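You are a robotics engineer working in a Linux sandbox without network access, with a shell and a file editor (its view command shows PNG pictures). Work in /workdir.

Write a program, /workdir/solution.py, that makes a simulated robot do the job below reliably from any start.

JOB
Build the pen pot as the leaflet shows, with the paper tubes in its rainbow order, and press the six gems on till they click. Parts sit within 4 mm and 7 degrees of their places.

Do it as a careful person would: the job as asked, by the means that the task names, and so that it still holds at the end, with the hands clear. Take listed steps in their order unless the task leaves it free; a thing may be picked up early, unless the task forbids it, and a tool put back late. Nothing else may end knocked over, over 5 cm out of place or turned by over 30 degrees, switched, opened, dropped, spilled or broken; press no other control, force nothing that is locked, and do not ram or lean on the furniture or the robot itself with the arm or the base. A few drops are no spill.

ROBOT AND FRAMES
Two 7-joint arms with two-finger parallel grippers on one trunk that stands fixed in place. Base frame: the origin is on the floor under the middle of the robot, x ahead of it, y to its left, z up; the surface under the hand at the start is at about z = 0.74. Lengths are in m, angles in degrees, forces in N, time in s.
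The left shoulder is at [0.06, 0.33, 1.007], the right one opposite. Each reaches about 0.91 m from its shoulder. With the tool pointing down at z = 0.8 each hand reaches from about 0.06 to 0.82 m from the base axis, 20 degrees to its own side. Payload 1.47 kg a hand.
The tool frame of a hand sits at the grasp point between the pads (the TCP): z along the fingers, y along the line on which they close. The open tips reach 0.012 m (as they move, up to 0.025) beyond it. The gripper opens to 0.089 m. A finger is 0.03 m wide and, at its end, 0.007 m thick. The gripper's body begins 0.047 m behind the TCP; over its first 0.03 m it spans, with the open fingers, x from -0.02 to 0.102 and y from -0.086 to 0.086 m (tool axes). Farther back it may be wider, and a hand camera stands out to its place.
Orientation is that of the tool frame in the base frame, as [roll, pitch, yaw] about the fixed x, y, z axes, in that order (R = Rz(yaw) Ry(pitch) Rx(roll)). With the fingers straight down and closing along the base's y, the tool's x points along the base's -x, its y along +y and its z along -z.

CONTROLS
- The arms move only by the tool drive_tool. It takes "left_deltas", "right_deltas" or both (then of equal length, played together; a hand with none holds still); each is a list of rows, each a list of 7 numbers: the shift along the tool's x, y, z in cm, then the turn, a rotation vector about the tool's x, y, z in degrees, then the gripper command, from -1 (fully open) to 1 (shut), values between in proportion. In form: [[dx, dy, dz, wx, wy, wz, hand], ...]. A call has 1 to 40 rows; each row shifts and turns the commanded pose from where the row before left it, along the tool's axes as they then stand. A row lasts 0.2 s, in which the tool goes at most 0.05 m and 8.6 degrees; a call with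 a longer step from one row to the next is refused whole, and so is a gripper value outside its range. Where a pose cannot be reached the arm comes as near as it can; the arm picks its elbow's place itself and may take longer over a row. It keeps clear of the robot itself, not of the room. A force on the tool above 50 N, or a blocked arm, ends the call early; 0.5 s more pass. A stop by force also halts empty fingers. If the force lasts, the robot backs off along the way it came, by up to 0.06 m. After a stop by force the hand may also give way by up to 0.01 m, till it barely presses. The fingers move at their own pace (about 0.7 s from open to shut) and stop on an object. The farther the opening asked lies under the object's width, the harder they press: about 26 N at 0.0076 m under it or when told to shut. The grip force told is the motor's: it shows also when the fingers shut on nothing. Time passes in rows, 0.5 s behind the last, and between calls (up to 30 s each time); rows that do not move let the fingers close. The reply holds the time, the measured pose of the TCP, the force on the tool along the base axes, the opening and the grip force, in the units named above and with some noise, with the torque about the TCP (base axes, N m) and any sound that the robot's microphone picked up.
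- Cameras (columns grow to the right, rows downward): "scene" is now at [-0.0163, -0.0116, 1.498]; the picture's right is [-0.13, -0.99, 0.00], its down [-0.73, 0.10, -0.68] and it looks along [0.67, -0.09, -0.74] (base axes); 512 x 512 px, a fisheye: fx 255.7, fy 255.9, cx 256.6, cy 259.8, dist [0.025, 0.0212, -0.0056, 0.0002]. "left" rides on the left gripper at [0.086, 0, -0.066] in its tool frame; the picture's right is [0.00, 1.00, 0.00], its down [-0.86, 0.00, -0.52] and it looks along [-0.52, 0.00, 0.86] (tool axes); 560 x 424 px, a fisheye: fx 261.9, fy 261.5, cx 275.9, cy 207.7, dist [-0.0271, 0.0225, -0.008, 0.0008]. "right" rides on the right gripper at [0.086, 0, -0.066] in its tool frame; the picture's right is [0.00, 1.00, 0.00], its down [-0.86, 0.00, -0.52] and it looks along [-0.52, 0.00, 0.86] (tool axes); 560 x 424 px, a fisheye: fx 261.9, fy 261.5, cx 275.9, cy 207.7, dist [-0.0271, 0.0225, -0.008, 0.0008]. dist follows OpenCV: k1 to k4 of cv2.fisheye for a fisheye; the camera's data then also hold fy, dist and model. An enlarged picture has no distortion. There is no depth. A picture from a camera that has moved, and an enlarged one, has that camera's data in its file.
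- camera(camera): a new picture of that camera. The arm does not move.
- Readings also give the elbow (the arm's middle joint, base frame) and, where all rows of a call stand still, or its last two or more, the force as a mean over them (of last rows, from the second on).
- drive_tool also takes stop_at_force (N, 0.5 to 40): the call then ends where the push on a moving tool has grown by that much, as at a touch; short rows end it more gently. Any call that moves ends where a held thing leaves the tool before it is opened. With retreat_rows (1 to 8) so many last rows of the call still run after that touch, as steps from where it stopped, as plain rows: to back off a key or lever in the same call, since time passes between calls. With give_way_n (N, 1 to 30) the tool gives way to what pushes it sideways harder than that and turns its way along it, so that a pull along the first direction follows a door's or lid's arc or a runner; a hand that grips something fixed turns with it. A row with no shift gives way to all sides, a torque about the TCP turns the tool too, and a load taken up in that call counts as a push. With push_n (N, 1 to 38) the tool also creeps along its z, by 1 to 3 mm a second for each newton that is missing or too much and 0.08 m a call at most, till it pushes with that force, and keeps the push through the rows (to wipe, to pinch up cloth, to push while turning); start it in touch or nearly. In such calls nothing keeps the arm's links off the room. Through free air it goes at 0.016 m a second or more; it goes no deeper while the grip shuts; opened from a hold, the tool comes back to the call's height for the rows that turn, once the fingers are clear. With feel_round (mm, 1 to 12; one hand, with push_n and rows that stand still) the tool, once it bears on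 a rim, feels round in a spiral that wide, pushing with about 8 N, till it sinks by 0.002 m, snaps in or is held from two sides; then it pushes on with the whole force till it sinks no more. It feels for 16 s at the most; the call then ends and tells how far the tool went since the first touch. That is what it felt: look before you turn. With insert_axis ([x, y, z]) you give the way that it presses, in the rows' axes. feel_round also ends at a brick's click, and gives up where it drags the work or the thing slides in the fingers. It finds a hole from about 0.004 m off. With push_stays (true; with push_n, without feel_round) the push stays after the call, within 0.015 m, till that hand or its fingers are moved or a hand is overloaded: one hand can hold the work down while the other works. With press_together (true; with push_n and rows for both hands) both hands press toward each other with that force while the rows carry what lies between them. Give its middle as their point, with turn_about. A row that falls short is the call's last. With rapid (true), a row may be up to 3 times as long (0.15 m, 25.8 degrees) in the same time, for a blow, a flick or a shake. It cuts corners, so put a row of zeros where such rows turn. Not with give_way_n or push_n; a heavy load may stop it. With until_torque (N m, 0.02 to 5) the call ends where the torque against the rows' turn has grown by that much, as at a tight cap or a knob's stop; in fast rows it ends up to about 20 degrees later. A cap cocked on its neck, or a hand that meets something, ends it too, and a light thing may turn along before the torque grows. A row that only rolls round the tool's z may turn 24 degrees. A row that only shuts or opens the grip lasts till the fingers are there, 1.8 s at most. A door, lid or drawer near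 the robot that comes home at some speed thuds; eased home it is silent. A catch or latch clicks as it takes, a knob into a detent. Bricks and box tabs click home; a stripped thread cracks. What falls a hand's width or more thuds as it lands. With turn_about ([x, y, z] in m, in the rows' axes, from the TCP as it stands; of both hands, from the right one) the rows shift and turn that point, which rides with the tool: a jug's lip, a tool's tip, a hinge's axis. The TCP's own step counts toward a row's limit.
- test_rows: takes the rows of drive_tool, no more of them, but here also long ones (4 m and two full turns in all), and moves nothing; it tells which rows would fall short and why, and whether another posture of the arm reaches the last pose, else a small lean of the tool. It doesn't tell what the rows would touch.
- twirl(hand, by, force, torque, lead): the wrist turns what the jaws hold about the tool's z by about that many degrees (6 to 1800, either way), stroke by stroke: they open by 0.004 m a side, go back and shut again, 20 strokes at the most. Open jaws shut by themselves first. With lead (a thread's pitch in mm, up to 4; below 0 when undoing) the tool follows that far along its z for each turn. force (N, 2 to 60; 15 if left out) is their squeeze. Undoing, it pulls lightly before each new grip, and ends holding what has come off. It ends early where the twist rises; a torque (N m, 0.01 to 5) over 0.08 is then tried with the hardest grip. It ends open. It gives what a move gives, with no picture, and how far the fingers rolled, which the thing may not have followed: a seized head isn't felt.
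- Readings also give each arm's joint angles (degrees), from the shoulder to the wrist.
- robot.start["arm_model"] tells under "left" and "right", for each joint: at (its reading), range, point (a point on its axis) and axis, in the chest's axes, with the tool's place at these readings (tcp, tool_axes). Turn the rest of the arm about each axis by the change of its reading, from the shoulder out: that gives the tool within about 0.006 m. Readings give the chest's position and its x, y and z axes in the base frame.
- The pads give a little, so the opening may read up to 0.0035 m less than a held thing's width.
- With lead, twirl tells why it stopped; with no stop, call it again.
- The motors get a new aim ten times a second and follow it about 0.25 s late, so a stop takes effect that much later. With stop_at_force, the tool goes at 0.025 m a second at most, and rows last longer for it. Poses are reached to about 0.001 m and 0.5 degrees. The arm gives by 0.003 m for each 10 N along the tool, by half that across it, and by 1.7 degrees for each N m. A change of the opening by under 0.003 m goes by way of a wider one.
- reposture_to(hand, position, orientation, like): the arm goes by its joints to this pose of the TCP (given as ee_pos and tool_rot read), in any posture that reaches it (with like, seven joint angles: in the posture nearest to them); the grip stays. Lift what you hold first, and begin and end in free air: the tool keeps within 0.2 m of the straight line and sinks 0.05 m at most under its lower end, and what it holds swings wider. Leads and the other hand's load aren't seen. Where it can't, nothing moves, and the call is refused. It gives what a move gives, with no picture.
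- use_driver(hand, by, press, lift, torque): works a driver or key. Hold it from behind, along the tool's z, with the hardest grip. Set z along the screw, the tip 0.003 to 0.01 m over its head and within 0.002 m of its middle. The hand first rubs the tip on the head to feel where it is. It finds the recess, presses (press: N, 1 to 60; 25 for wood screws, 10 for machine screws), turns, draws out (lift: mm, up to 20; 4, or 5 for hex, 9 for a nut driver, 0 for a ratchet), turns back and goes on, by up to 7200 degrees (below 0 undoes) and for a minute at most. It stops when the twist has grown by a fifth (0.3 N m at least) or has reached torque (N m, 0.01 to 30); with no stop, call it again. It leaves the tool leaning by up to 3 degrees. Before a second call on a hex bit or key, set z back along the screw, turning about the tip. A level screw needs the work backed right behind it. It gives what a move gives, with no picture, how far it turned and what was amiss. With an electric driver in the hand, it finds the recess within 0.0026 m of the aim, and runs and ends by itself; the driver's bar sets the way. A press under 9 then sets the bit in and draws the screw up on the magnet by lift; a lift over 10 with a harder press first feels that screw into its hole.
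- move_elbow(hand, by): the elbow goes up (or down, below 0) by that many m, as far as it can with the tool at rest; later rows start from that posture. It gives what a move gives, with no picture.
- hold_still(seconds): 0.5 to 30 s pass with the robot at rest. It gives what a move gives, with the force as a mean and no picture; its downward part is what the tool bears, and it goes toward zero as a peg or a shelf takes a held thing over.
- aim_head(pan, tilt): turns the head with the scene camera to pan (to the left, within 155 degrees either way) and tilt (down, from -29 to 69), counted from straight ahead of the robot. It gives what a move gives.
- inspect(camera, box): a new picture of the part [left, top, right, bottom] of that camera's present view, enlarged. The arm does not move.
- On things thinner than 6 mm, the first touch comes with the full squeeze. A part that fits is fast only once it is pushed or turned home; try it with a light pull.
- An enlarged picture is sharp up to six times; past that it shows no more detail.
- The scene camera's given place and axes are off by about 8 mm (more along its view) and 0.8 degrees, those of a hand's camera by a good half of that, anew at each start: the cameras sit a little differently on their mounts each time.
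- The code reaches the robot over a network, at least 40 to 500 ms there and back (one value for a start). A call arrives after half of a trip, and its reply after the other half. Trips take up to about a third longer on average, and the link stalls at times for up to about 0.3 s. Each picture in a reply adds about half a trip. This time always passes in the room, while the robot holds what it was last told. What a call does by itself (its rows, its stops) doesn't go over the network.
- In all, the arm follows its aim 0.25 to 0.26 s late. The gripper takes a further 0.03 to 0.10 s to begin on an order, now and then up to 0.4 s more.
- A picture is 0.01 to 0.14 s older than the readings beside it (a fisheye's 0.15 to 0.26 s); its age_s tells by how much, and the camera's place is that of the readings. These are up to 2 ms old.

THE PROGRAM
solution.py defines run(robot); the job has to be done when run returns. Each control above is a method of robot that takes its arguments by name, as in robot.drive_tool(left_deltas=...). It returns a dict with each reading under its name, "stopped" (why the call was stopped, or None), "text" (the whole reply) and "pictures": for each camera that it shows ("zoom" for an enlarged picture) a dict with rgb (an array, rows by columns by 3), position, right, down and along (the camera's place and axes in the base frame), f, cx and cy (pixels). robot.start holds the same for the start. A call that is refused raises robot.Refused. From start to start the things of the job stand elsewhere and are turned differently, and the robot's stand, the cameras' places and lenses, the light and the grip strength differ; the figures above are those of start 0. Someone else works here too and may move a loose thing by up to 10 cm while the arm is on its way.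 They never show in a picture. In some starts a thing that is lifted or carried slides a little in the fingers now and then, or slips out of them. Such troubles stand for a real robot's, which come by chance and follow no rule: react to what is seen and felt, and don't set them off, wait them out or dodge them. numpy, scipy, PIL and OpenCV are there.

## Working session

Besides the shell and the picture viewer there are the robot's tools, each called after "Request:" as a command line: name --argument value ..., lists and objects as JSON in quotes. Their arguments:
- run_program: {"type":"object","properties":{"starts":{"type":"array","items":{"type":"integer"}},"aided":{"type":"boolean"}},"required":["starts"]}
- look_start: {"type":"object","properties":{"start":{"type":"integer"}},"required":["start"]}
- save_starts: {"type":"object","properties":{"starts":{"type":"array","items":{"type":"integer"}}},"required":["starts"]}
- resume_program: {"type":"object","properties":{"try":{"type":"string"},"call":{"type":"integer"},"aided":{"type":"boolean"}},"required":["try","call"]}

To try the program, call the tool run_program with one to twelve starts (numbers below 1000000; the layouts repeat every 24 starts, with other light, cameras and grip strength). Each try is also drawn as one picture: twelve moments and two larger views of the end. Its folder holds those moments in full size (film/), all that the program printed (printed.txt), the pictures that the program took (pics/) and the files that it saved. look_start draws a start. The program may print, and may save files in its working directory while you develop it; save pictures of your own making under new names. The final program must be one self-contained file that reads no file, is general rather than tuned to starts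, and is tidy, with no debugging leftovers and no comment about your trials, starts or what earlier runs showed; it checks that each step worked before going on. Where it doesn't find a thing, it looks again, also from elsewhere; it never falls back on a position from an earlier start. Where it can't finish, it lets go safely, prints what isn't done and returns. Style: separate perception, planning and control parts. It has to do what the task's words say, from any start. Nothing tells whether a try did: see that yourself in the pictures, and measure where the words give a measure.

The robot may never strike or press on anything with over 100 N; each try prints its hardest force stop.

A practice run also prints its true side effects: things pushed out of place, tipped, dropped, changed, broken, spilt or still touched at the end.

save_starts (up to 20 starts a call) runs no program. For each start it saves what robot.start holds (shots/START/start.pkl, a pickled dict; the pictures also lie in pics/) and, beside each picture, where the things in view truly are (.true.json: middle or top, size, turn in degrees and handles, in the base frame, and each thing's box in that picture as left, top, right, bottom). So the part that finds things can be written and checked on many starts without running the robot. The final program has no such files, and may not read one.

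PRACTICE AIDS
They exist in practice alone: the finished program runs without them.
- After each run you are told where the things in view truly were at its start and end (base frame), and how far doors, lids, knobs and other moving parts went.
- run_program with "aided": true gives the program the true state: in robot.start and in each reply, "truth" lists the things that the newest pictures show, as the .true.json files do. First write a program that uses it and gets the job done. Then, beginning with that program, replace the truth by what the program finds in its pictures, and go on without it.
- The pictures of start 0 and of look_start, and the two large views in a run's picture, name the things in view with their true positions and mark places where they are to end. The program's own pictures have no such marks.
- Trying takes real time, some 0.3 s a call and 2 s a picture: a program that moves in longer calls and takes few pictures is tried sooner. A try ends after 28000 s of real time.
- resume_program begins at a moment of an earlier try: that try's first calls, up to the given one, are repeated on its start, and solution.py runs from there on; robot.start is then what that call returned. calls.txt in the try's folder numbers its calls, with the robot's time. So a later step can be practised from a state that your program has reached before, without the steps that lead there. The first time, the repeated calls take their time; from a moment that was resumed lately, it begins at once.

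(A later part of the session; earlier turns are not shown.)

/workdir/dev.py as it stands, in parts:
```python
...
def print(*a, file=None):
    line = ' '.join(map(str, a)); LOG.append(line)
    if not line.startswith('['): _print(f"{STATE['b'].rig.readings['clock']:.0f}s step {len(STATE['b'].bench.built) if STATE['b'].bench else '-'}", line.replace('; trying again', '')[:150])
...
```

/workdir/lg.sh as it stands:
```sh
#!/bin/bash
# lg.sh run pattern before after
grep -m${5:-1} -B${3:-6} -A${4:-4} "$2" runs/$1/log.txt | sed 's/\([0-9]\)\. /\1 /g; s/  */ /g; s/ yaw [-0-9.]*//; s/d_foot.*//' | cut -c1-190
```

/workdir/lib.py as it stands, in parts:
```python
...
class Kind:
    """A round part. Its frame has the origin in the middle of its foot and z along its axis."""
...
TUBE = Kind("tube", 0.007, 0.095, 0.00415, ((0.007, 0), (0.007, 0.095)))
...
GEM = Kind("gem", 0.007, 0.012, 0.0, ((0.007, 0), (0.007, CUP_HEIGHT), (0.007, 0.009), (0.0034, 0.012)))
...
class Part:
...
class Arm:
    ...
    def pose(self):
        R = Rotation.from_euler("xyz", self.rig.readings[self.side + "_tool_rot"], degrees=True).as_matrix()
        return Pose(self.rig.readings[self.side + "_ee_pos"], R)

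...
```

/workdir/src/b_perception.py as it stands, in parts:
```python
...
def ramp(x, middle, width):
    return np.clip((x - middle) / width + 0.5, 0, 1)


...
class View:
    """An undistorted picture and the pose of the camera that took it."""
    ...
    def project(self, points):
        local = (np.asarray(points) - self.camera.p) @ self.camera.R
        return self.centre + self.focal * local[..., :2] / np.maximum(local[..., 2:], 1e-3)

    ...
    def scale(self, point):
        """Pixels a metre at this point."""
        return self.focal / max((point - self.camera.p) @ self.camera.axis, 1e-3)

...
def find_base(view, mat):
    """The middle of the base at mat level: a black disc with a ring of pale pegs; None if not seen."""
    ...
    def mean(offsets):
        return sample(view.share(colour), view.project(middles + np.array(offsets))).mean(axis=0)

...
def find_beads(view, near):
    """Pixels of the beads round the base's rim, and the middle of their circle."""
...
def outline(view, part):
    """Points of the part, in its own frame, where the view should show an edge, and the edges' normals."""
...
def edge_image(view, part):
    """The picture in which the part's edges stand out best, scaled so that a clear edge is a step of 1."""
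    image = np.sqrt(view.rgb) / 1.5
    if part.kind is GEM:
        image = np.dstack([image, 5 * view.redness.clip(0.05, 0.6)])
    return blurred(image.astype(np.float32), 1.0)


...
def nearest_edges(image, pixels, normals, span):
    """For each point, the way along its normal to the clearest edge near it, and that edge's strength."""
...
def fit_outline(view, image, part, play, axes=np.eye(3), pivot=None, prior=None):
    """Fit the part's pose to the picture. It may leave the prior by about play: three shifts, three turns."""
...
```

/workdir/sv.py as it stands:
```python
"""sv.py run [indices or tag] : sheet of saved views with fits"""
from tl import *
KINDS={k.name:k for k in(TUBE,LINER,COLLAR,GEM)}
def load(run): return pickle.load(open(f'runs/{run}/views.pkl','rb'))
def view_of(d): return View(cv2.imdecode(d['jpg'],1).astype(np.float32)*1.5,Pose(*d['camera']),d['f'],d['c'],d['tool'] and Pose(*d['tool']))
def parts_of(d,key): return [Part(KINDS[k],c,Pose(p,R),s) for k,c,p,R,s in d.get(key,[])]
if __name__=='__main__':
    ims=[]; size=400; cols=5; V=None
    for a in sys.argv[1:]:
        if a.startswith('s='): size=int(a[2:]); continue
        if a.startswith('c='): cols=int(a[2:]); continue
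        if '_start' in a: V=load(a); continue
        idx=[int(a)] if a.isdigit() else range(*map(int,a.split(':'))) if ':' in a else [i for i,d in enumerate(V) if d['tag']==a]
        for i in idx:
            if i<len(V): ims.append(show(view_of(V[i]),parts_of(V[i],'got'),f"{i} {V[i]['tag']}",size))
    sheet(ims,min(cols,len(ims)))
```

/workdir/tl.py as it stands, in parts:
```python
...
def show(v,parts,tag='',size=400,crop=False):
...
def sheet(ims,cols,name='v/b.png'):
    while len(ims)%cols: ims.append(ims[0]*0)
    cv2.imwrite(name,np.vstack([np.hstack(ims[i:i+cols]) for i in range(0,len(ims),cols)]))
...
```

View /workdir/v/b.png

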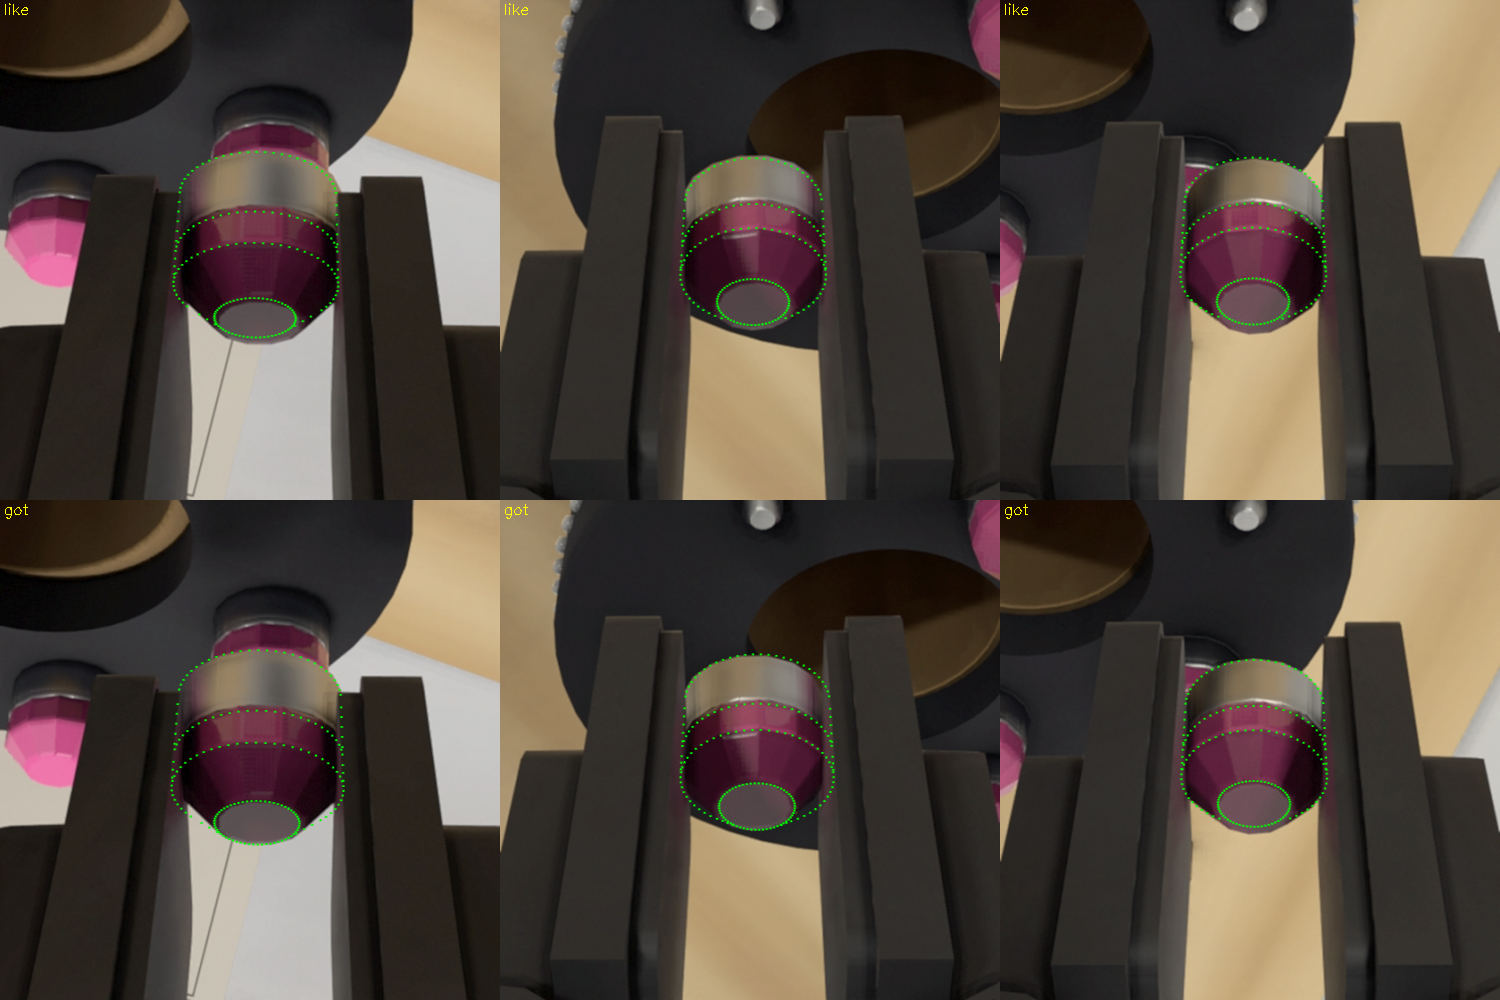

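```bash
cd /workdir && cat > y2.py <<'E'
from sv import *
V=load('020_start2')
ims=[]
for i in (0,99):
    d=V[i]; v=view_of(d); print(d['tag'],v.camera.p,v.rgb.shape)
    ims.append(show(v,parts_of(d,'got'),i,900))
sheet([m[:560] for m in ims],1)
E
python y2.py; head -12 runs/020_start2/log.txt | cut -c1-400; ls shots
```

```text
notice [-0.   0.   1.5] (588, 1699, 3)
notice [-0.  -0.   1.5] (588, 1699, 3)
[   7.4 #7]   v0 notice 20  
[  57.5 #31] calib [72, 72, 72, 72, 61, 72, 72, 72, 68, 63] base [645.1 -54.8 748.5] -0.05 misfit 0.06 [(array([ 0.4, -2. ,  1.2]), array([-2.5,  4. , -2.1])), (array([-4.7,  5.2,  1.5]), array([2.3, 1.7, 3.2]))]
[  57.5 #31]   v11 notice 20  
[  57.5 #31] STEP 0 red tube foot[ 720.8 -195.1  748.5] top[ 720.8 -195.1  843.5] tilt 0.0 yaw 0.0 sc 0.90
[  64.8 #34]   v12 notice 20 NEW red tube[ 710.2 -195. ]:1.00 green tube[ 709.9 -259.2]:1.00 gem[ 724.7 -126.6]:0.96 GONE red tube[ 720.8 -195.1]:0.90 green tube[ 720.8 -260.8]:0.94 gem[ 734.5 -126.7]:0.62
[  67.3 #36]   v13 sight red tube foot[ 710.5 -194.7  748.5] top[ 710.1 -195.1  843.5] tilt 0.4 yaw -0.0 sc 0.98 d_top[-0.1 -0.1  0. ] d_foot[0.4 0.3 0. ]
[  72.1 #38]   took right twist 3 lean 12 open 0.0138 direct
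[  74.7 #40]   v14 measure_held red tube foot[646.4 -96.8 877.3] top[645.3 -97.4 972.3] tilt 0.8 yaw 0.0 sc 0.86 d_top[-0.1 -0.3  0.4] d_foot[1.2 0.4 0.4]
[  80.9 #43]   guarded from [ 0.1  0.3 14.4] to [ 0.4  0.1 -0.4] F [0.0, -0.3, 0.3] twist -8
[  83.8 #46]   v15 measure_at red tube foot[646.  -84.4 762.6] top[645.6 -84.8 857.6] tilt 0.3 yaw -0.1 sc 0.95 d_top[ 0.6 -0.4  2.1] d_foot[ 1.  -0.   2.1]
[  83.8 #46] STEP 1 orange tube foot[ 651.9 -197.8  748.5] top[ 651.9 -197.8  843.5] tilt 0.0 yaw 0.0 sc 0.86
[  86.4 #48]   v16 notice 19 NEW orange tube[ 640.6 -195.6]:0.99 yellow tube[ 640.4 -259.9]:0.77 GONE orange tube[ 651.9 -197.8]:0.86 yellow tube[ 649.3 -262. ]:0.93
0
1
10
11
2
3
4
5
6
7
8
9
```

View /workdir/v/b.png

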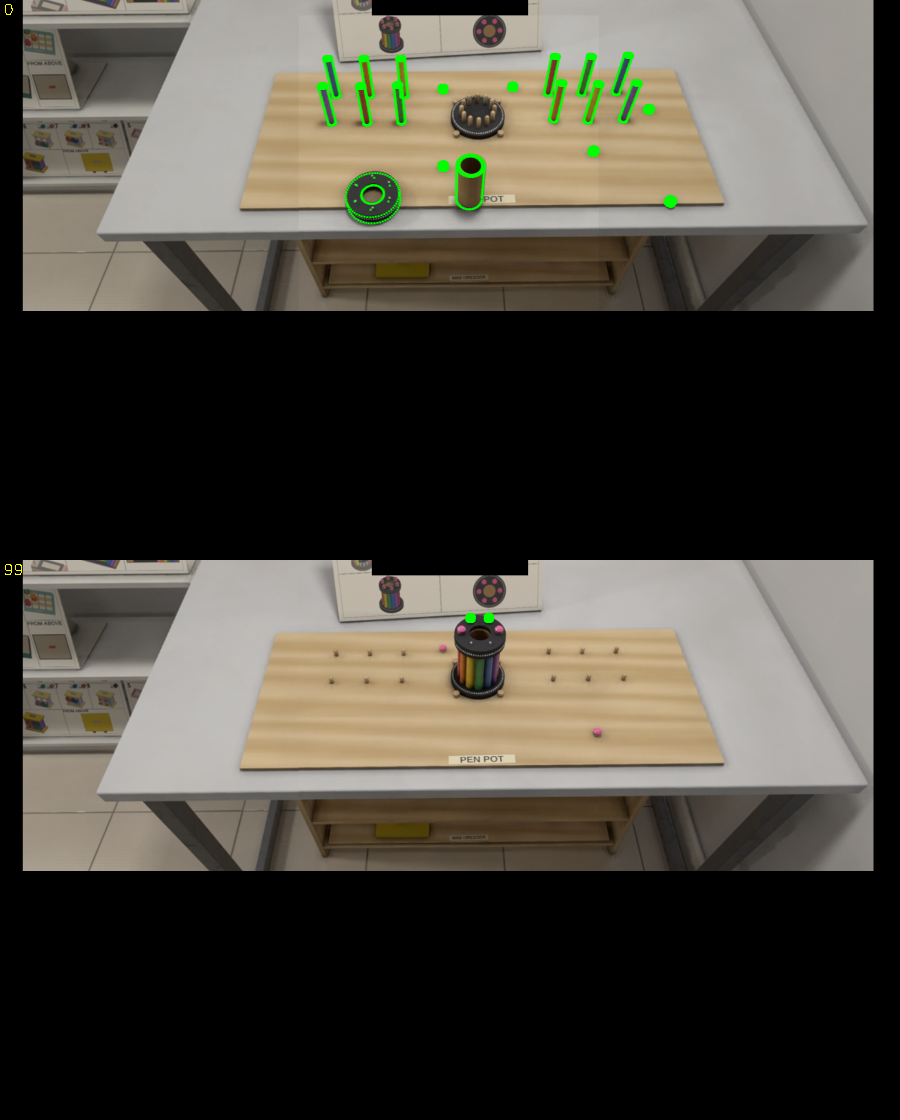

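```bash
cd /workdir && ls runs | tail -40 | tr '\n' ' '; echo; for r in runs/01[5-9]_* runs/020_*; do f=$r/log.txt; [ -f $f ] || f=$r/printed.txt; grep -B4 "left the tool" $f | grep -E "took|left the tool|STEP" | sed "s|^|$(basename $r) |" | cut -c1-150; done; cat > y3.py <<'E'
from sv import *
import glob
BASE=Kind("base",0.05,0.012,0.0,((0.05,0),(0.05,0.012)))
for r in sorted(glob.glob('runs/020_*')+glob.glob('runs/019_*')):
    V=load(r[5:]); v=view_of(V[0])
    b=find_base(v,0.748)
    px,c=find_beads(v,b)
    # reference: tubes as found by the head against the store grid
    T=[p for p in parts_of(V[0],'got') if p.kind is TUBE]
    m=np.mean([p.pose.p for p in T],0)-[0.03,0,0]
    print(r[5:],len(T),'base',(b-m)[:2]*1000,'beads',len(px),(c-m)[:2]*1000)
E
python y3.py
```

```text
002_start1 003_start1 004_start1 005_start1 006_start1 007_start1 008_start0 008_start10 008_start2 008_start29 008_start3 008_start35 008_start6 008_start7 009_start35 010_start1 011_start1 012_start1 013_start1 014_start1 015_start1 016_start1 017_start1 018_start1 018_start2 018_start5 018_start7 019_start1 019_start3 019_start5 019_start7 020_start0 020_start10 020_start11 020_start2 020_start4 020_start6 020_start8 020_start9 
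019_start3 [ 653.9 #430]    >> ['stopped in row 1 (left hand): the held thing left the tool; the commanded pose is now the measured one']
019_start3 the left arm did not get through: stopped in row 1 (left hand): the held thing left the tool; the commanded pose is now the measured one; t
020_start0 [ 205.3 #141] STEP 6 red tube foot[ 760.  -243.6  747.5] top[ 760.  -243.6  842.5] tilt 0.0 yaw 0.0 sc 0.99
020_start0 [ 213.6 #147]   took right twist -22 lean 18 open 0.0137 direct
020_start0 [ 215.5 #148]    >> ['stopped in row 7 (right hand): the held thing left the tool; the commanded ']
020_start10 [ 100.4 #62] STEP 2 yellow tube foot[ 540.8 -308.   748.2] top[ 540.8 -308.   843.2] tilt 0.0 yaw 0.0 sc 1.00
020_start10 [ 110.0 #68]   took right twist -17 lean 6 open 0.014 direct
020_start10 [ 113.3 #69]    >> ['heard: thud', 'stopped in row 11 (right hand): the held thing left the tool; the commanded']
020_start2 [ 363.2 #222] STEP 12 liner foot[471.6 -34.6 748.5] top[471.6 -34.6 842.5] tilt 0.0 yaw 0.0 sc 0.77
020_start2 [ 373.9 #228]   took left twist -3 lean 12 open 0.0425 direct
020_start2 [ 376.8 #229]    >> ['heard: thud', 'stopped in row 11 (left hand): the held thing left the tool; the commanded ']
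020_start9 [ 440.5 #288] STEP 15 gem foot[548.2 -28.4 748.2] top[548.2 -28.4 760.2] tilt 0.0 yaw 0.0 sc 0.93
020_start9 [ 456.1 #296]    >> ['stopped in row 3 (left hand): the held thing left the tool; the commanded p']
019_start1 12 base [ 4.6 -0.7] beads 50 [ 3.1 -0.7]
019_start3 12 base [0.8 0.4] beads 46 [2.3 0.4]
019_start5 12 base [1.  1.2] beads 50 [ 4.  -0.3]
019_start7 12 base [-1.4 -0.4] beads 56 [-1.4 -0.4]
020_start0 12 base [1.1 1.1] beads 52 [4.1 1.1]
020_start10 12 base [-3.3  0.4] beads 60 [-1.8 -1.1]
020_start11 12 base [3.8 0.8] beads 54 [ 2.3 -0.7]
020_start2 12 base [-7.5 -0.4] beads 51 [ 0.  -0.4]
020_start4 12 base [-0.9  0.4] beads 50 [0.6 0.4]
020_start6 12 base [1.4 0.4] beads 52 [1.4 0.4]
020_start8 12 base [-0.6 -0.5] beads 56 [ 0.9 -0.5]
020_start9 12 base [ 2.1 -0.3] beads 52 [ 3.6 -0.3]
```

```bash
cd /workdir && python - <<'E'
import json,glob
for s in range(12):
    seen={}
    for f in glob.glob(f'shots/{s}/**/*.true.json',recursive=True):
        d=json.load(open(f))
        for t in (d if isinstance(d,list) else d.get('things',d.get('truth',[]))): seen[t['name']]=t
    if s==4: print(json.dumps([t for n,t in seen.items() if 'gem' in n][0]))
    print(s,[(n,[round(x*1000) for x in t.get('middle',t.get('top',t.get('center',[0])))]) for n,t in seen.items() if 'gem' in n])
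E
```

```text
0 [('press-on gem', [0])]
1 [('press-on gem', [0])]
2 [('press-on gem', [0])]
3 [('press-on gem', [0])]
{"name": "press-on gem", "centre": [0.712, -0.248, 0.754], "size": [0.014, 0.014, 0.012], "yaw": 2.0, "tilt": 0, "foot_top_z": [0.748, 0.76], "box": [118, 269, 125, 276]}
4 [('press-on gem', [0])]
5 [('press-on gem', [0])]
6 [('press-on gem', [0])]
7 [('press-on gem', [0])]
8 [('press-on gem', [0])]
9 [('press-on gem', [0])]
10 [('press-on gem', [0])]
11 [('press-on gem', [0])]
```

```bash
cd /workdir && python - <<'E'
import json,glob
for s in range(12):
    seen={}
    for f in glob.glob(f'shots/{s}/**/*.true.json',recursive=True):
        d=json.load(open(f))
        for t in (d if isinstance(d,list) else d.get('things',d.get('truth',[]))): seen[(t['name'],tuple(t.get('centre',[0])))]=t
    print(s,[([round(x*1000) for x in t['centre']],t['tilt']) for n,t in seen.items() if 'gem' in n[0]])
E
./lg.sh 020_start4 "no room" 8 0;  ./lg.sh 020_start0 "slipped" 3 10; ./lg.sh 020_start9 "fell short" 8 8; ./lg.sh 020_start10 "slipped" 2 8; grep -n "NEW gem" runs/020_start4/log.txt runs/020_start11/log.txt | cut -c1-200
```

```text
0 [([649, -369, 754], 0), ([568, -419, 754], 0)]
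1 [([547, 5, 754], 0), ([538, -27, 754], 0)]
2 [([661, -377, 754], 0), ([533, 9, 754], 0)]
3 [([491, -277, 746], 0), ([713, -307, 754], 0)]
4 [([678, -176, 754], 0), ([712, -248, 754], 0)]
5 [([690, -29, 754], 0), ([512, -171, 754], 0)]
6 [([672, 42, 754], 0), ([529, 154, 754], 0)]
7 [([328, -124, 746], 0), ([527, -144, 754], 0)]
8 [([579, -177, 754], 0), ([644, -26, 754], 0)]
9 [([548, -29, 754], 0), ([602, -206, 754], 0)]
10 [([702, -395, 746], 0), ([437, -278, 754], 0)]
11 [([692, 80, 754], 0), ([616, -78, 754], 0)]
[ 600.4 #362] v96 measure_held gem foot[668.4 10.1 897.7] top[668.4 10.1 909.7] tilt 0.1 sc 0.77 d_top[ 0 -0.1 0.1] 
[ 600.4 #363] v97 fit_outline collar foot[697.5 -4.3 844.2] top[697.3 -4.4 863.2] tilt 0.5 sc 0.84 d_top[ 0.4 0.4 -0 ] 
[ 608.0 #366] >> ['heard: snap', 'stopped in row 13 (right hand): the force on the tool changed by as much as']
[ 608.0 #366] guarded from [-0.2 0.2 16.2] to [1.2 0.8 9.5] F [-0.7, -0.2, 1.2] twist 1
[ 610.8 #369] v98 measure_at gem foot[670.4 11.1 863.6] top[670.5 11.2 875.6] tilt 0.9 sc 0.86 d_top[0.9 0.6 0.5] 
[ 610.8 #369] STEP 19 gem foot[ 494.3 -284.5 740 ] top[ 494.3 -284.5 752 ] tilt 0.0 sc 0.76
[ 614.4 #371] v99 notice 1 
[ 617.2 #373] v100 sight gem foot[ 482.7 -285 751.2] top[ 491.3 -285.3 742.9] tilt 133.9 sc 0.70 d_top[-3.7 -0.1 -9.1] 
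there is no room to take the gem; trying again
[ 209.4 #145] v42 sight red tube foot[ 760.4 -245 747.6] top[ 759.7 -244.7 842.5] tilt 0.5 sc 0.97 d_top[ 0.7 -2.2 0.1] 
[ 213.6 #147] took right twist -22 lean 18 open 0.0137 direct
[ 215.5 #148] >> ['stopped in row 7 (right hand): the held thing left the tool; the commanded ']
the red tube slipped out of the fingers; trying again
[ 224.1 #154] v43 measure_at red tube foot[694.1 -78.9 759.2] top[692.5 -78.3 854.1] tilt 1.0 sc 0.37 d_top[-2.7 -3 -0.3] 
[ 229.7 #162] v44 notice 14 NEW red tube[ 756.3 -200.7]L:0.64 
[ 229.7 #162] STEP 6 red tube foot[ 729.1 -239.6 754.5] top[ 783.6 -161.8 754.5] tilt 90.0 sc 0.64
there is no room to take the red tube; trying again
[ 235.7 #165] v45 measure_at red tube foot[693.5 -78.1 759.7] top[693.1 -78.7 854.7] tilt 0.4 sc 0.38 d_top[-2.1 -3.4 0.2] 
[ 241.3 #173] v46 notice 14 NEW red tube[ 756.3 -200.7]L:0.64 
[ 241.3 #173] STEP 6 red tube foot[ 729.1 -239.6 754.5] top[ 783.6 -161.8 754.5] tilt 90.0 sc 0.64
there is no room to take the red tube; trying again
[ 247.5 #176] v47 measure_at red tube foot[694 -78.9 759.2] top[692.6 -78.5 854.2] tilt 0.9 sc 0.39 d_top[-2.6 -3.1 -0.3] 
[ 253.3 #184] v48 notice 14 NEW red tube[ 756.3 -200.7]L:0.64 
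[ 431.6 #281] v74 measure_held gem foot[695.4 15.9 895.4] top[695.4 16 907.4] tilt 0.4 sc 0.86 d_top[-0 -0.2 0.1] 
[ 431.6 #282] v75 fit_outline collar foot[695.3 45.8 844.2] top[695 46 863.2] tilt 1.1 sc 0.69 d_top[-0.4 -0.4 0.2] 
[ 438.0 #285] >> ['heard: snap', 'stopped in row 13 (left hand): the force on the tool changed by as much as ']
[ 438.0 #285] guarded from [ 0.2 0.1 14.9] to [ 1.6 -1.5 9.1] F [-0.7, 1.2, 2.1] twist -4
[ 440.5 #288] v76 measure_at gem foot[695.8 13.3 864.1] top[695.9 13.2 876.1] tilt 0.6 sc 0.72 d_top[ 0.7 -1.4 0.5] 
[ 440.5 #288] STEP 15 gem foot[548.2 -28.4 748.2] top[548.2 -28.4 760.2] tilt 0.0 sc 0.93
[ 446.4 #290] v77 notice 5 
[ 449.4 #292] v78 sight gem foot[548 -28.8 748.2] top[548 -28.8 760.2] tilt 0.0 sc 0.90 d_top[-0.6 -0 0 ] 
the left arm did not get through: it fell short; trying again
[ 456.1 #296] >> ['stopped in row 3 (left hand): the held thing left the tool; the commanded p']
the left arm did not get through: it fell short; trying again
[ 467.9 #304] v79 measure_at gem foot[719.8 32.5 863.8] top[719.9 32.5 875.8] tilt 0.3 sc 0.13 d_top[-2.5 2 -0 ] 
[ 474.2 #312] v80 notice 5 
[ 474.2 #312] STEP 15 gem foot[551.2 -29.8 748.2] top[551.2 -29.8 760.2] tilt 0.0 sc 0.68
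[ 482.8 #314] v81 notice 5 
[ 485.9 #316] v82 sight gem foot[550.3 -28.4 748.2] top[550.3 -28.4 760.2] tilt 0.0 sc 0.90 d_top[-0.4 -0.2 0 ] 
[ 490.0 #318] took left twist 51 lean 18 open 0.0143 direct
[ 110.0 #68] took right twist -17 lean 6 open 0.014 direct
[ 113.3 #69] >> ['heard: thud', 'stopped in row 11 (right hand): the held thing left the tool; the commanded']
the yellow tube slipped out of the fingers; trying again
[ 122.0 #75] v22 measure_at yellow tube foot[ 572 -122.5 759.9] top[ 573.6 -122.3 854.9] tilt 1.0 sc 0.28 d_top[ 2.9 -2.6 -0.3] 
[ 127.8 #83] v23 notice 18 NEW yellow tube[ 575.8 -183.2]:0.93 blue tube[ 616.8 -380.6]:1.00 GONE blue tube[ 609.1 -375.2]:0.81
[ 127.8 #83] STEP 2 yellow tube foot[ 575.8 -183.2 748.2] top[ 575.8 -183.2 843.2] tilt 0.0 sc 0.93
[ 134.0 #85] v24 notice 18 
[ 136.3 #87] v25 sight yellow tube foot[ 569.5 -181.5 748.2] top[ 569.7 -181.6 843.2] tilt 0.2 sc 1.00 d_top[-1 0.5 0 ] 
[ 140.7 #89] took right twist -1 lean 12 open 0.0144 direct
[ 142.9 #91] v26 measure_held yellow tube foot[ 581.8 -127.1 878.1] top[ 582 -127.4 973.1] tilt 0.2 sc 0.91 d_top[ 0.1 -0 0.3] 
[ 148.7 #94] guarded from [ 0.2 0.4 14 ] to [-0.1 0.1 -0.4] F [0.9, 0.2, 0.1] twist -8
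runs/020_start11/log.txt:103:[ 382.1 #265]   v68 notice 7 NEW gem[382.   35.7]:0.40 
```

```bash
cd /workdir && cat > y4.py <<'E'
from sv import *
def crop(v,p,r=0.06,size=400):
    c=v.project(p); h=r*v.scale(p)
    M=np.array([[size/2/h,0,size/2-c[0]*size/2/h],[0,size/2/h,size/2-c[1]*size/2/h]])
    im=(255*(v.rgb.clip(0,255)/255)**.8).astype(np.uint8)[:,:,::-1].copy()
    return cv2.warpAffine(im,M,(size,size),flags=cv2.INTER_CUBIC)
if __name__=='__main__':
    A=load('020_start4'); B=load('020_start11'); C=load('020_start0')
    ims=[crop(view_of(A[0]),np.array([.49,-.285,.745])),show(view_of(A[100]),parts_of(A[100],'got'),100),crop(view_of(B[0]),np.array([.38,.035,.745]),.09),show(view_of(B[90]),parts_of(B[90],'got'),90),
      crop(view_of(C[44]),np.array([.75,-.2,.76]),.13)]
    ims+= [crop(view_of(B[68]),np.array([.38,.035,.745]),.09)]
    sheet(ims,3)
E
python y4.py; sed -n 286,300p runs/020_start9/calls.txt; python - <<'E'
import pickle,numpy as np
np.set_printoptions(precision=1,suppress=True,linewidth=170)
for n,s,p,R,q,e in pickle.load(open('/workdir/runs/020_start9/joints.pkl','rb')):
    if 288<n<300: print(n,s,p*1000,np.degrees(np.arcsin(R[2,0])).round(1),np.degrees(np.arctan2(R[1,1],R[0,1])).round(1),q,e)
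E
```

```text
286 439.3 s drive_tool
287 440.5 s drive_tool
288 440.6 s inspect
289 446.4 s drive_tool
290 446.5 s inspect
291 449.4 s drive_tool
292 449.6 s inspect
293 452.4 s drive_tool
294 453.6 s drive_tool
295 455.0 s drive_tool
296 456.1 s drive_tool
297 457.4 s drive_tool
298 458.9 s drive_tool
299 459.7 s drive_tool
300 460.7 s drive_tool
289 left [546.4 -29.4 922.8] 18.2 -75.1 [23.9, 22.2, 19.7, 100.0, -28.9, 52.2, 73.2] [0.1969, 0.2494, 1.2631]
291 left [549.2 -29.7 809.1] 17.8 -75.1 [25.1, 32.7, 16.7, 103.4, -37.6, 40.1, 81.5] [0.2378, 0.2289, 1.2242]
293 left [546.7 -27.4 782.5] 17.8 -75.1 [26.1, 35.1, 15.0, 104.3, -39.7, 37.0, 83.8] [0.2431, 0.2274, 1.2203]
294 left [547.3 -29.1 785.9] 18.0 -75.2 [26.1, 34.8, 15.1, 104.2, -39.6, 37.1, 83.7] [0.2408, 0.225, 1.2208]
295 left [547.3 -29.1 785.9] 18.0 -75.2 [26.1, 34.8, 15.1, 104.2, -39.6, 37.1, 83.7] [0.2408, 0.225, 1.2208]
296 left [550.9 -28.7 816. ] 18.6 -75.1 [25.5, 31.6, 15.9, 104.2, -37.4, 39.1, 81.6] [0.2345, 0.236, 1.228]
297 left [545.6 -29.2 914.4] 17.3 -75.3 [23.6, 22.9, 19.9, 100.2, -28.5, 51.7, 72.7] [0.1983, 0.2503, 1.2593]
298 left [545.6 -29.1 913.9] 17.3 -75.3 [23.7, 23.0, 19.8, 100.2, -28.5, 51.7, 72.7] [0.1958, 0.2495, 1.2585]
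299 left [545.1 -28.4 925.5] 17.3 -75.2 [23.5, 22.1, 20.1, 99.5, -27.7, 53.1, 71.9] [0.1954, 0.2496, 1.2595]
```

View /workdir/v/b.png

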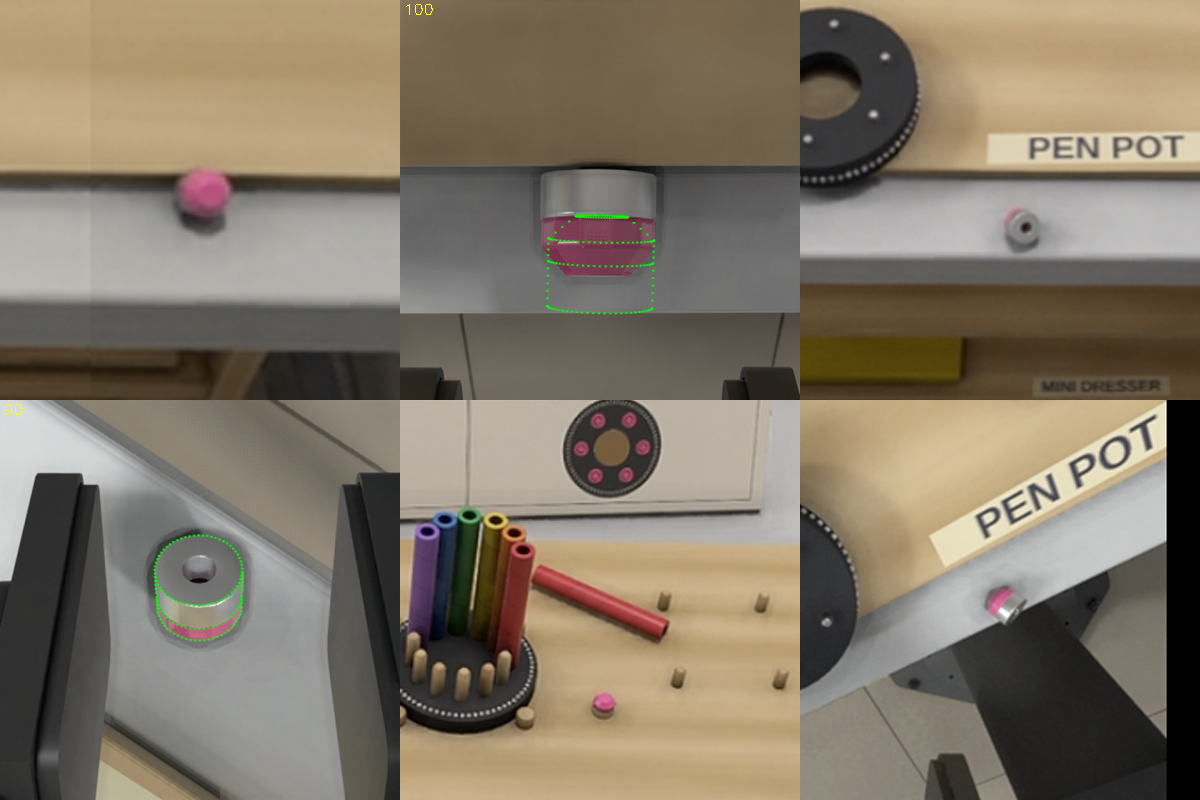

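```bash
cd /workdir && python - <<'E'
import pickle,numpy as np,glob
np.set_printoptions(precision=1,suppress=True,linewidth=170)
s=pickle.load(open('shots/9/start.pkl','rb'))
am=s['arm_model']['left']
print([j['range'] for j in (am['joints'] if 'joints' in am else am)] if not isinstance(am,list) else [j.get('range') for j in am])
rows=[]
for f in glob.glob('runs/02*/joints.pkl')+glob.glob('runs/019*/joints.pkl'):
    for n,s,p,R,q,e in pickle.load(open(f,'rb')): rows.append((q[1],f[5:16],n,s,p*1000,np.array(q),np.array(e)*1000))
rows.sort(key=lambda r:-r[0])
for r in rows[:22]: print(*r[1:])
Q=np.array([r[5] for r in rows]); print(Q.min(0),Q.max(0))
E
grep -n "" runs/020_start9/printed.txt | head
```

```text
1:455s step 15 the left arm did not get through: it fell short
2:459s step 15 the left arm did not get through: it fell short
3:622s step 20 The pen pot is built.Traceback (most recent call last):
  File "<stdin>", line 5, in <module>
TypeError: string indices must be integers, not 'str'
```

```bash
cd /workdir && python - <<'E'
import pickle,numpy as np,glob
np.set_printoptions(precision=1,suppress=True,linewidth=170)
s=pickle.load(open('shots/9/start.pkl','rb'))
am=s['arm_model']['left']
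print(str(am)[:1500])
rows=[]
for f in glob.glob('runs/02*/joints.pkl')+glob.glob('runs/019*/joints.pkl'):
    for n,s,p,R,q,e in pickle.load(open(f,'rb')): rows.append((q[1],f[5:16],n,s,p*1000,np.array(q),np.array(e)*1000))
rows.sort(key=lambda r:-r[0])
for r in rows[:22]: print(*r[1:])
Q=np.array([r[5] for r in rows]); print(Q.min(0),Q.max(0))
E
```

```text
{'at': [120.66, -30.65, -97.46, 100.04, -31.2, 77.5, -150.51], 'range': [[-175.0, 175.0], [-116.0, 118.0], [-175.0, 175.0], [-3.0, 181.0], [-175.0, 175.0], [-95.0, 178.0], [-175.0, 175.0]], 'point': [[0.06, 0.33, 0.0], [0.06, 0.33, 0.0], [0.1362, 0.4585, 0.2521], [0.1839, 0.437, 0.2486], [0.5074, 0.3006, 0.2397], [0.5074, 0.3006, 0.2397], [0.5738, 0.2633, 0.1428]], 'axis': [[0.0, 0.0, -1.0], [0.8602, -0.5099, 0.0], [-0.26, -0.4386, -0.8603], [0.3233, 0.8, -0.5055], [-0.8507, 0.4797, 0.2151], [0.4913, 0.871, 0.0004], [-0.0013, 0.0003, 1.0]], 'slides': [False, False, False, False, False, False, False], 'tcp': [0.5739, 0.2632, -0.007], 'tool_axes': [[-1.0, -0.0011, -0.0013], [-0.0011, 1.0, -0.0003], [0.0013, -0.0003, -1.0]]}
020_start9/ 37 right [688.3 116.1 779.5] [  6.1  80.1  61.7  51.3 -51.7  53.7 -28.8] [ 344.7 -256.  1031.2]
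020_start9/ 36 right [688.2 115.9 779.3] [  5.7  79.8  61.5  52.3 -52.2  52.9 -28.3] [ 346.5 -255.3 1036.6]
020_start9/ 34 right [682.7 117.6 809.6] [  4.4  76.7  63.   54.8 -52.2  54.7 -26.7] [ 347.  -260.5 1050.7]
020_start4/ 36 right [712.7  76.6 778.8] [  1.5  75.8  56.2  58.8 -53.1  46.9 -12.9] [ 350.3 -277.9 1050.1]
020_start4/ 37 right [712.7  76.6 779. ] [  1.5  75.8  56.2  58.8 -53.1  46.9 -12.9] [ 349.3 -277.2 1051.9]
019_start5/ 27 right [689.9  28.5 829.8] [  2.6  75.7  66.1  45.3 -50.1  76.2 -59.5] [ 347.8 -269.1 1058.9]
020_start9/ 27 right [691.6  24.8 831.4] [  2.1  75.2  65.6  45.8 -49.3  75.8 -59.5] [ 345.5 -271.3 1058.6]
019_start3/ 27 right [688.3  24.7 831.3] [  1.8  74.1  63.7  47.2 -47.2  75.1 -60. ] [ 346.1 -273.6 1065.4]
020_start4/ 27 right [701.4 -22.3 830.8] [ -6.2  72.9  65.8  54.3 -49.   73.2 -57.8] [ 349.7 -313.  1073.4]
020_start4/ 34 right [711.6  74.5 810.6] [  0.2  72.7  57.9  60.4 -52.8  49.3 -11.7] [ 347.  -282.6 1067.4]
019_start3/ 29 right [685.4  42.2 829.1] [ 11.4  70.2  52.3  45.2 -50.4  75.5  15.6] [ 332.6 -231.3 1076.8]
020_start9/ 32 right [687.3 114.9 902.9] [  6.9  70.1  64.7  48.  -47.5  64.7 -28.6] [ 335.9 -250.3 1084.7]
020_start9/ 29 right [688.5  39.8 831.3] [ 11.9  69.7  50.5  44.6 -48.8  75.1  15.3] [ 332.5 -229.4 1077.1]
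020_start4/ 42 right [565.4  95.6 777.7] [-12.   69.7  64.8  90.1 -55.8  45.1 -28.4] [ 345.7 -343.2 1086.7]
020_start4/ 41 right [565.5  95.5 778.7] [-12.   69.6  64.9  90.1 -55.7  45.2 -28.4] [ 345.7 -343.2 1086.7]
020_start9/ 41 right [ 605.1 -104.3  779.6] [-41.   69.5  70.5 102.9 -54.8  48.9 -44.8] [ 303.6 -475.4 1093.9]
020_start9/ 42 right [ 605.1 -104.2  779.6] [-41.   69.5  70.5 102.9 -54.8  48.9 -44.8] [ 303.6 -475.4 1093.9]
020_start9/ 40 right [ 605.6 -107.3  792. ] [-42.   68.8  71.9 103.1 -54.1  50.2 -45. ] [ 302.3 -480.5 1096.7]
020_start4/ 40 right [566.2  94.4 793. ] [-12.7  68.6  66.2  90.3 -55.   46.6 -28.5] [ 345.1 -343.3 1092.2]
019_start5/ 29 right [685.5  35.6 828.2] [ 10.1  68.6  50.6  48.2 -48.6  73.8  15.9] [ 333.2 -238.5 1084. ]
020_start9/ 31 right [689.   40.4 890.2] [ 16.3  67.9  49.9  34.8 -46.3  83.1  11.9] [ 319.2 -210.9 1086.8]
020_start0/ 36 right [ 716.  -178.1  776.1] [-14.6  67.6  55.4  65.5 -59.2  73.7 -65.3] [ 344.1 -360.4 1089. ]
[-144.3  -81.   -37.4   28.4  -74.9   22.3 -134.5] [ 66.3  80.1 154.1 144.5  69.9  90.  107.4]
```

```bash
cd /workdir && cat > solution.py <<'E'
import numpy as np
def run(robot):
    def tell(t,r): print(t,r['clock'],r['left_ee_pos'],r['left_tool_rot'],r['left_wrist_force'],r['left_joint angles'],r['left_elbow'],r.get('stopped'))
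    tell('start',robot.start); print(robot.start['text'])
    g=1-2*0.028/0.089
    for i in range(3): tell('still',robot.drive_tool(left_deltas=[[0,0,0,0,0,0,g]]*3))
    s,c=np.sin(np.radians(18)),np.cos(np.radians(18))
    tell('up',robot.drive_tool(left_deltas=[[s,0,-c,0,0,0,g]]*3+[[0,0,0,0,0,0,g]]*3))
    for i in range(3): tell('down',robot.drive_tool(left_deltas=[[-s/2,0,c/2,0,0,0,g]]*2+[[0,0,0,0,0,0,g]]*2,stop_at_force=6))
    tell('still',robot.drive_tool(left_deltas=[[0,0,0,0,0,0,g]]*3))
    print(robot.test_rows(left_deltas=[[-s/2,0,c/2,0,0,0,g]]*2)['text'])
    robot.camera(camera='left'); robot.camera(camera='scene')
E
```

```text
(no output)
```

Request:
resume_program --try "020_start9" --call 293

```text
start 9: the program ran to its end; ended at 464 s after 11 calls; force stops 0; side effects: none; picture: runs/021_start9/film.png
truly, at the start (base frame, m): paper tube middle [0.69, 0.25, 0.795], turned -90.0 degrees; paper tube middle [0.69, -0.095, 0.795], turned -90.0 degrees; paper tube middle [0.76, 0.185, 0.795], turned -90.0 degrees; paper tube middle [0.76, -0.16, 0.795], turned -90.0 degrees; paper tube middle [0.76, 0.315, 0.795], turned -90.0 degrees; paper tube middle [0.69, -0.225, 0.795], turned -90.0 degrees; paper tube middle [0.76, -0.095, 0.795], turned -90.0 degrees; paper tube middle [0.76, 0.25, 0.795], turned -90.0 degrees; paper tube middle [0.69, -0.16, 0.795], turned -90.0 degrees; paper tube middle [0.69, 0.185, 0.795], turned -90.0 degrees; paper tube middle [0.76, -0.225, 0.795], turned -90.0 degrees; paper tube middle [0.69, 0.315, 0.795], turned -90.0 degrees; card liner middle [0.542, 0.171, 0.795], turned -99.0 degrees; stud collar middle [0.713, 0.4, 0.76], turned 89.0 degrees; press-on gem middle [0.548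, -0.029, 0.754], turned 103.0 degrees; press-on gem middle [0.602, -0.206, 0.754], turned -158.0 degrees
truly, at the end (base frame, m): paper tube middle [0.694, 0.015, 0.807], turned -91.0 degrees; paper tube middle [0.72, 0.029, 0.807], turned -74.0 degrees; paper tube middle [0.665, 0.045, 0.807], turned -85.0 degrees; paper tube middle [0.679, 0.019, 0.807], turned -76.0 degrees; paper tube middle [0.709, 0.018, 0.807], turned -89.0 degrees; paper tube middle [0.669, 0.06, 0.807], turned -73.0 degrees; paper tube middle [0.668, 0.031, 0.807], turned -106.0 degrees; card liner middle [0.694, 0.045, 0.807], turned -98.0 degrees; stud collar middle [0.696, 0.045, 0.856], turned 90.0 degrees; press-on gem middle [0.548, -0.029, 0.754], turned 103.0 degrees; press-on gem middle [0.602, -0.206, 0.754], turned -158.0 degrees; press-on gem middle [0.654, -0.288, 0.754], turned -168.0 degrees; press-on gem middle [0.581, 0.077, 0.754], turned 179.0 degrees; press-on gem middle [0.511, 0.04, 0.754], turned -157.0 degrees; pen pot board middle [0.665, 0.045, 0.751], turned -90.0 degrees; dowel base middle [0.695, 0.045, 0.766], turned -91.0 degrees
start 452.4 [0.5465, -0.0272, 0.7826] [-180.0, -17.8, 14.9] [-0.4, 0.0, -0.2] [26.1, 35.1, 15.0, 104.3, -39.7, 37.0, 83.8] [0.2399, 0.2254, 1.2165] None
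clock: 452.4
left_ee_pos: [0.5465, -0.0272, 0.7826]
left_tool_rot: [-180.0, -17.8, 14.9]
left_wrist_force: [-0.4, 0.0, -0.2]
left_mean force: [0.39, 0.05, -0.22]
left_wrist_torque: [-0.01, -0.02, 0.0]
left_opening: 0.028
left_finger_force: 0.0
left_joint angles: [26.1, 35.1, 15.0, 104.3, -39.7, 37.0, 83.8]
left_elbow: [0.2399, 0.2254, 1.2165]
right_ee_pos: [0.2599, -0.4497, 1.1005]
right_tool_rot: [179.8, -19.8, 15.1]
right_wrist_force: [0.0, 0.6, -0.2]
right_mean force: [-0.06, -0.01, 0.04]
right_wrist_torque: [0.0, 0.01, -0.02]
right_opening: 0.0223
right_finger_force: 0.1
right_joint angles: [-18.2, -62.3, -15.0, 142.7, -0.2, 83.6, -42.1]
right_elbow: [-0.1677, -0.2709, 1.1882]
left joints allow a turn about the tool's z of: [270.0, -150.0]
chest position: [0.0, -0.0001, 1.0069]
chest axes: [[1.0, 0.0, 0.0], [0.0, 1.0, 0.0], [0.0, 0.0, 1.0]]
head pan, tilt: [-0.1, 52.0]
still 453.6 [0.5465, -0.0271, 0.7827] [-180.0, -17.8, 14.9] [0.1, -0.1, -0.4] [26.1, 35.1, 15.0, 104.3, -39.7, 37.0, 83.8] [0.2399, 0.2254, 1.2165] None
still 454.8 [0.5465, -0.0271, 0.7827] [-180.0, -17.8, 14.9] [-0.2, -0.3, 0.6] [26.1, 35.1, 15.0, 104.3, -39.7, 37.0, 83.8] [0.2399, 0.2254, 1.2165] None
still 456.0 [0.5465, -0.0271, 0.7827] [-180.0, -17.8, 14.9] [0.6, -0.6, -0.8] [26.1, 35.1, 15.0, 104.3, -39.7, 37.0, 83.8] [0.2399, 0.2254, 1.2165] None
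up 457.9 [0.5477, -0.0281, 0.8097] [-180.0, -17.8, 14.9] [-0.6, -0.1, 0.6] [25.3, 32.2, 16.3, 104.1, -37.3, 39.8, 81.4] [0.2343, 0.2313, 1.2274] None
down 459.3 [0.5484, -0.0284, 0.8018] [-180.0, -17.8, 14.9] [-0.3, -0.3, -0.2] [25.6, 33.2, 15.8, 104.0, -37.9, 39.0, 82.0] [0.2358, 0.2308, 1.2257] None
down 460.7 [0.5486, -0.0278, 0.7913] [-180.0, -17.8, 14.9] [0.3, 0.9, 0.1] [26.0, 34.3, 15.2, 104.0, -38.7, 37.9, 82.8] [0.2389, 0.2277, 1.2229] None
down 462.1 [0.5479, -0.0277, 0.7804] [-180.0, -17.8, 14.9] [-0.5, -0.5, -0.9] [26.5, 35.5, 14.5, 104.0, -39.5, 36.8, 83.7] [0.2457, 0.224, 1.2161] None
still 463.4 [0.548, -0.0278, 0.7806] [-180.0, -17.8, 14.9] [0.5, 0.8, 0.0] [26.5, 35.4, 14.5, 104.0, -39.5, 36.8, 83.7] [0.2457, 0.224, 1.2161] None
every row is in reach
```

```bash
cd /workdir && cat > y5.py <<'E'
from sv import *
import glob, lib
S=[]
for r in sorted(glob.glob('runs/020_*')):
    for d in load(r[5:]):
        if d['tag'] in('measure_held','sight') and d['like'][0][0]=='gem' and d['got']:
            g=parts_of(d,'got')[0]; l=parts_of(d,'like')[0]
            if g.stands and (d['tag']=='sight' or np.linalg.norm(g.top-l.top)<0.002):
                v=view_of(d); S.append((d['tag'],v,edge_image(v,g),g if d['tag']=='sight' else l))
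print(len(S))
pickle.dump([(t,v.rgb.astype(np.float16),v.camera,v.focal,v.centre,v.tool,p.pose) for t,v,_,p in S],open('gemviews.pkl','wb'))
def ev(cup,gird,tr,H,R=0.007):
    K=Kind('gem',0.007,H,0.0,((0.007,0),(0.007,cup),(R,gird),(tr,H)))
    out={'sight':[],'measure_held':[]}
    for t,v,im,p in S[::2]:
        q=Part(K,'pink',p.pose)
        out[t].append(fit_outline(v,im,q,[0.001,0.001,0.0002,1,1,0]).score)
    return [round(np.mean(x),3) for x in out.values()]
for a in [(.006,.009,.0034,.012),(.006,.009,.0038,.012),(.006,.009,.0034,.0125),(.006,.009,.0037,.0125),(.006,.009,.0034,.013),(.0055,.0085,.0036,.012),(.006,.0085,.0036,.012),(.0055,.009,.0036,.0125),(.006,.0085,.0036,.0125)]: print(a,ev(*a))
E
python y5.py
```

```text
85
(0.006, 0.009, 0.0034, 0.012) [np.float64(0.805), np.float64(0.813)]
(0.006, 0.009, 0.0038, 0.012) [np.float64(0.82), np.float64(0.757)]
(0.006, 0.009, 0.0034, 0.0125) [np.float64(0.792), np.float64(0.811)]
(0.006, 0.009, 0.0037, 0.0125) [np.float64(0.835), np.float64(0.83)]
(0.006, 0.009, 0.0034, 0.013) [np.float64(0.801), np.float64(0.867)]
(0.0055, 0.0085, 0.0036, 0.012) [np.float64(0.806), np.float64(0.781)]
(0.006, 0.0085, 0.0036, 0.012) [np.float64(0.783), np.float64(0.755)]
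(0.0055, 0.009, 0.0036, 0.0125) [np.float64(0.842), np.float64(0.836)]
(0.006, 0.0085, 0.0036, 0.0125) [np.float64(0.824), np.float64(0.823)]
```

```bash
cd /workdir && cat > y6.py <<'E'
from sv import *
S=[]
for t,rgb,cam,f,c,tool,pose in pickle.load(open('gemviews.pkl','rb'))[::2]:
    v=View(rgb.astype(np.float32),cam,f,c,tool); S.append((t,v,edge_image(v,Part(GEM,'pink',pose)),pose))
def ev(x):
    cup,gird,tr,H,R,Rc=np.array(x)/1000
    K=Kind('gem',0.007,H,0.0,((Rc,0),(R,cup),(R,gird),(tr,H)))
    out={'sight':[],'measure_held':[]}
    for t,v,im,pose in S:
        q=fit_outline(v,im,Part(K,'pink',pose),[0.001,0.001,0.0001,1,1,0])
        pts,nr=outline(v,q); w,s=nearest_edges(im,v.project(q.pose(pts)),nr,1+0.0006*v.scale(q.middle))
        out[t].append(np.mean(ramp(s,.3,.3)*np.exp(-.5*(w/v.scale(q.middle)/0.0002)**2)))
    return np.array([np.mean(x) for x in out.values()])
x=np.array([5.8,9,3.6,12.6,7,7]); best=ev(x); print(x,best*100)
for step in (.3,.3,.15):
    for i in range(6):
        for s in (-1,1):
            y=x.copy(); y[i]+=s*step; e=ev(y)
            if e.sum()>best.sum(): x,best=y,e; break
    print(x*10,best*100,flush=True)
print(ev([6,9,3.4,12,7,7])*100)
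E
python y6.py
```

```text
[ 5.8  9.   3.6 12.6  7.   7. ] [65.8 66.1]
[ 55.  87.  39. 126.  70.  70.] [73.  69.5]
[ 55.  90.  39. 126.  70.  70.] [72.5 70.8]
[ 56.5  88.5  40.5 124.5  70.   70. ] [74.  71.5]
[65.2 65.2]
```

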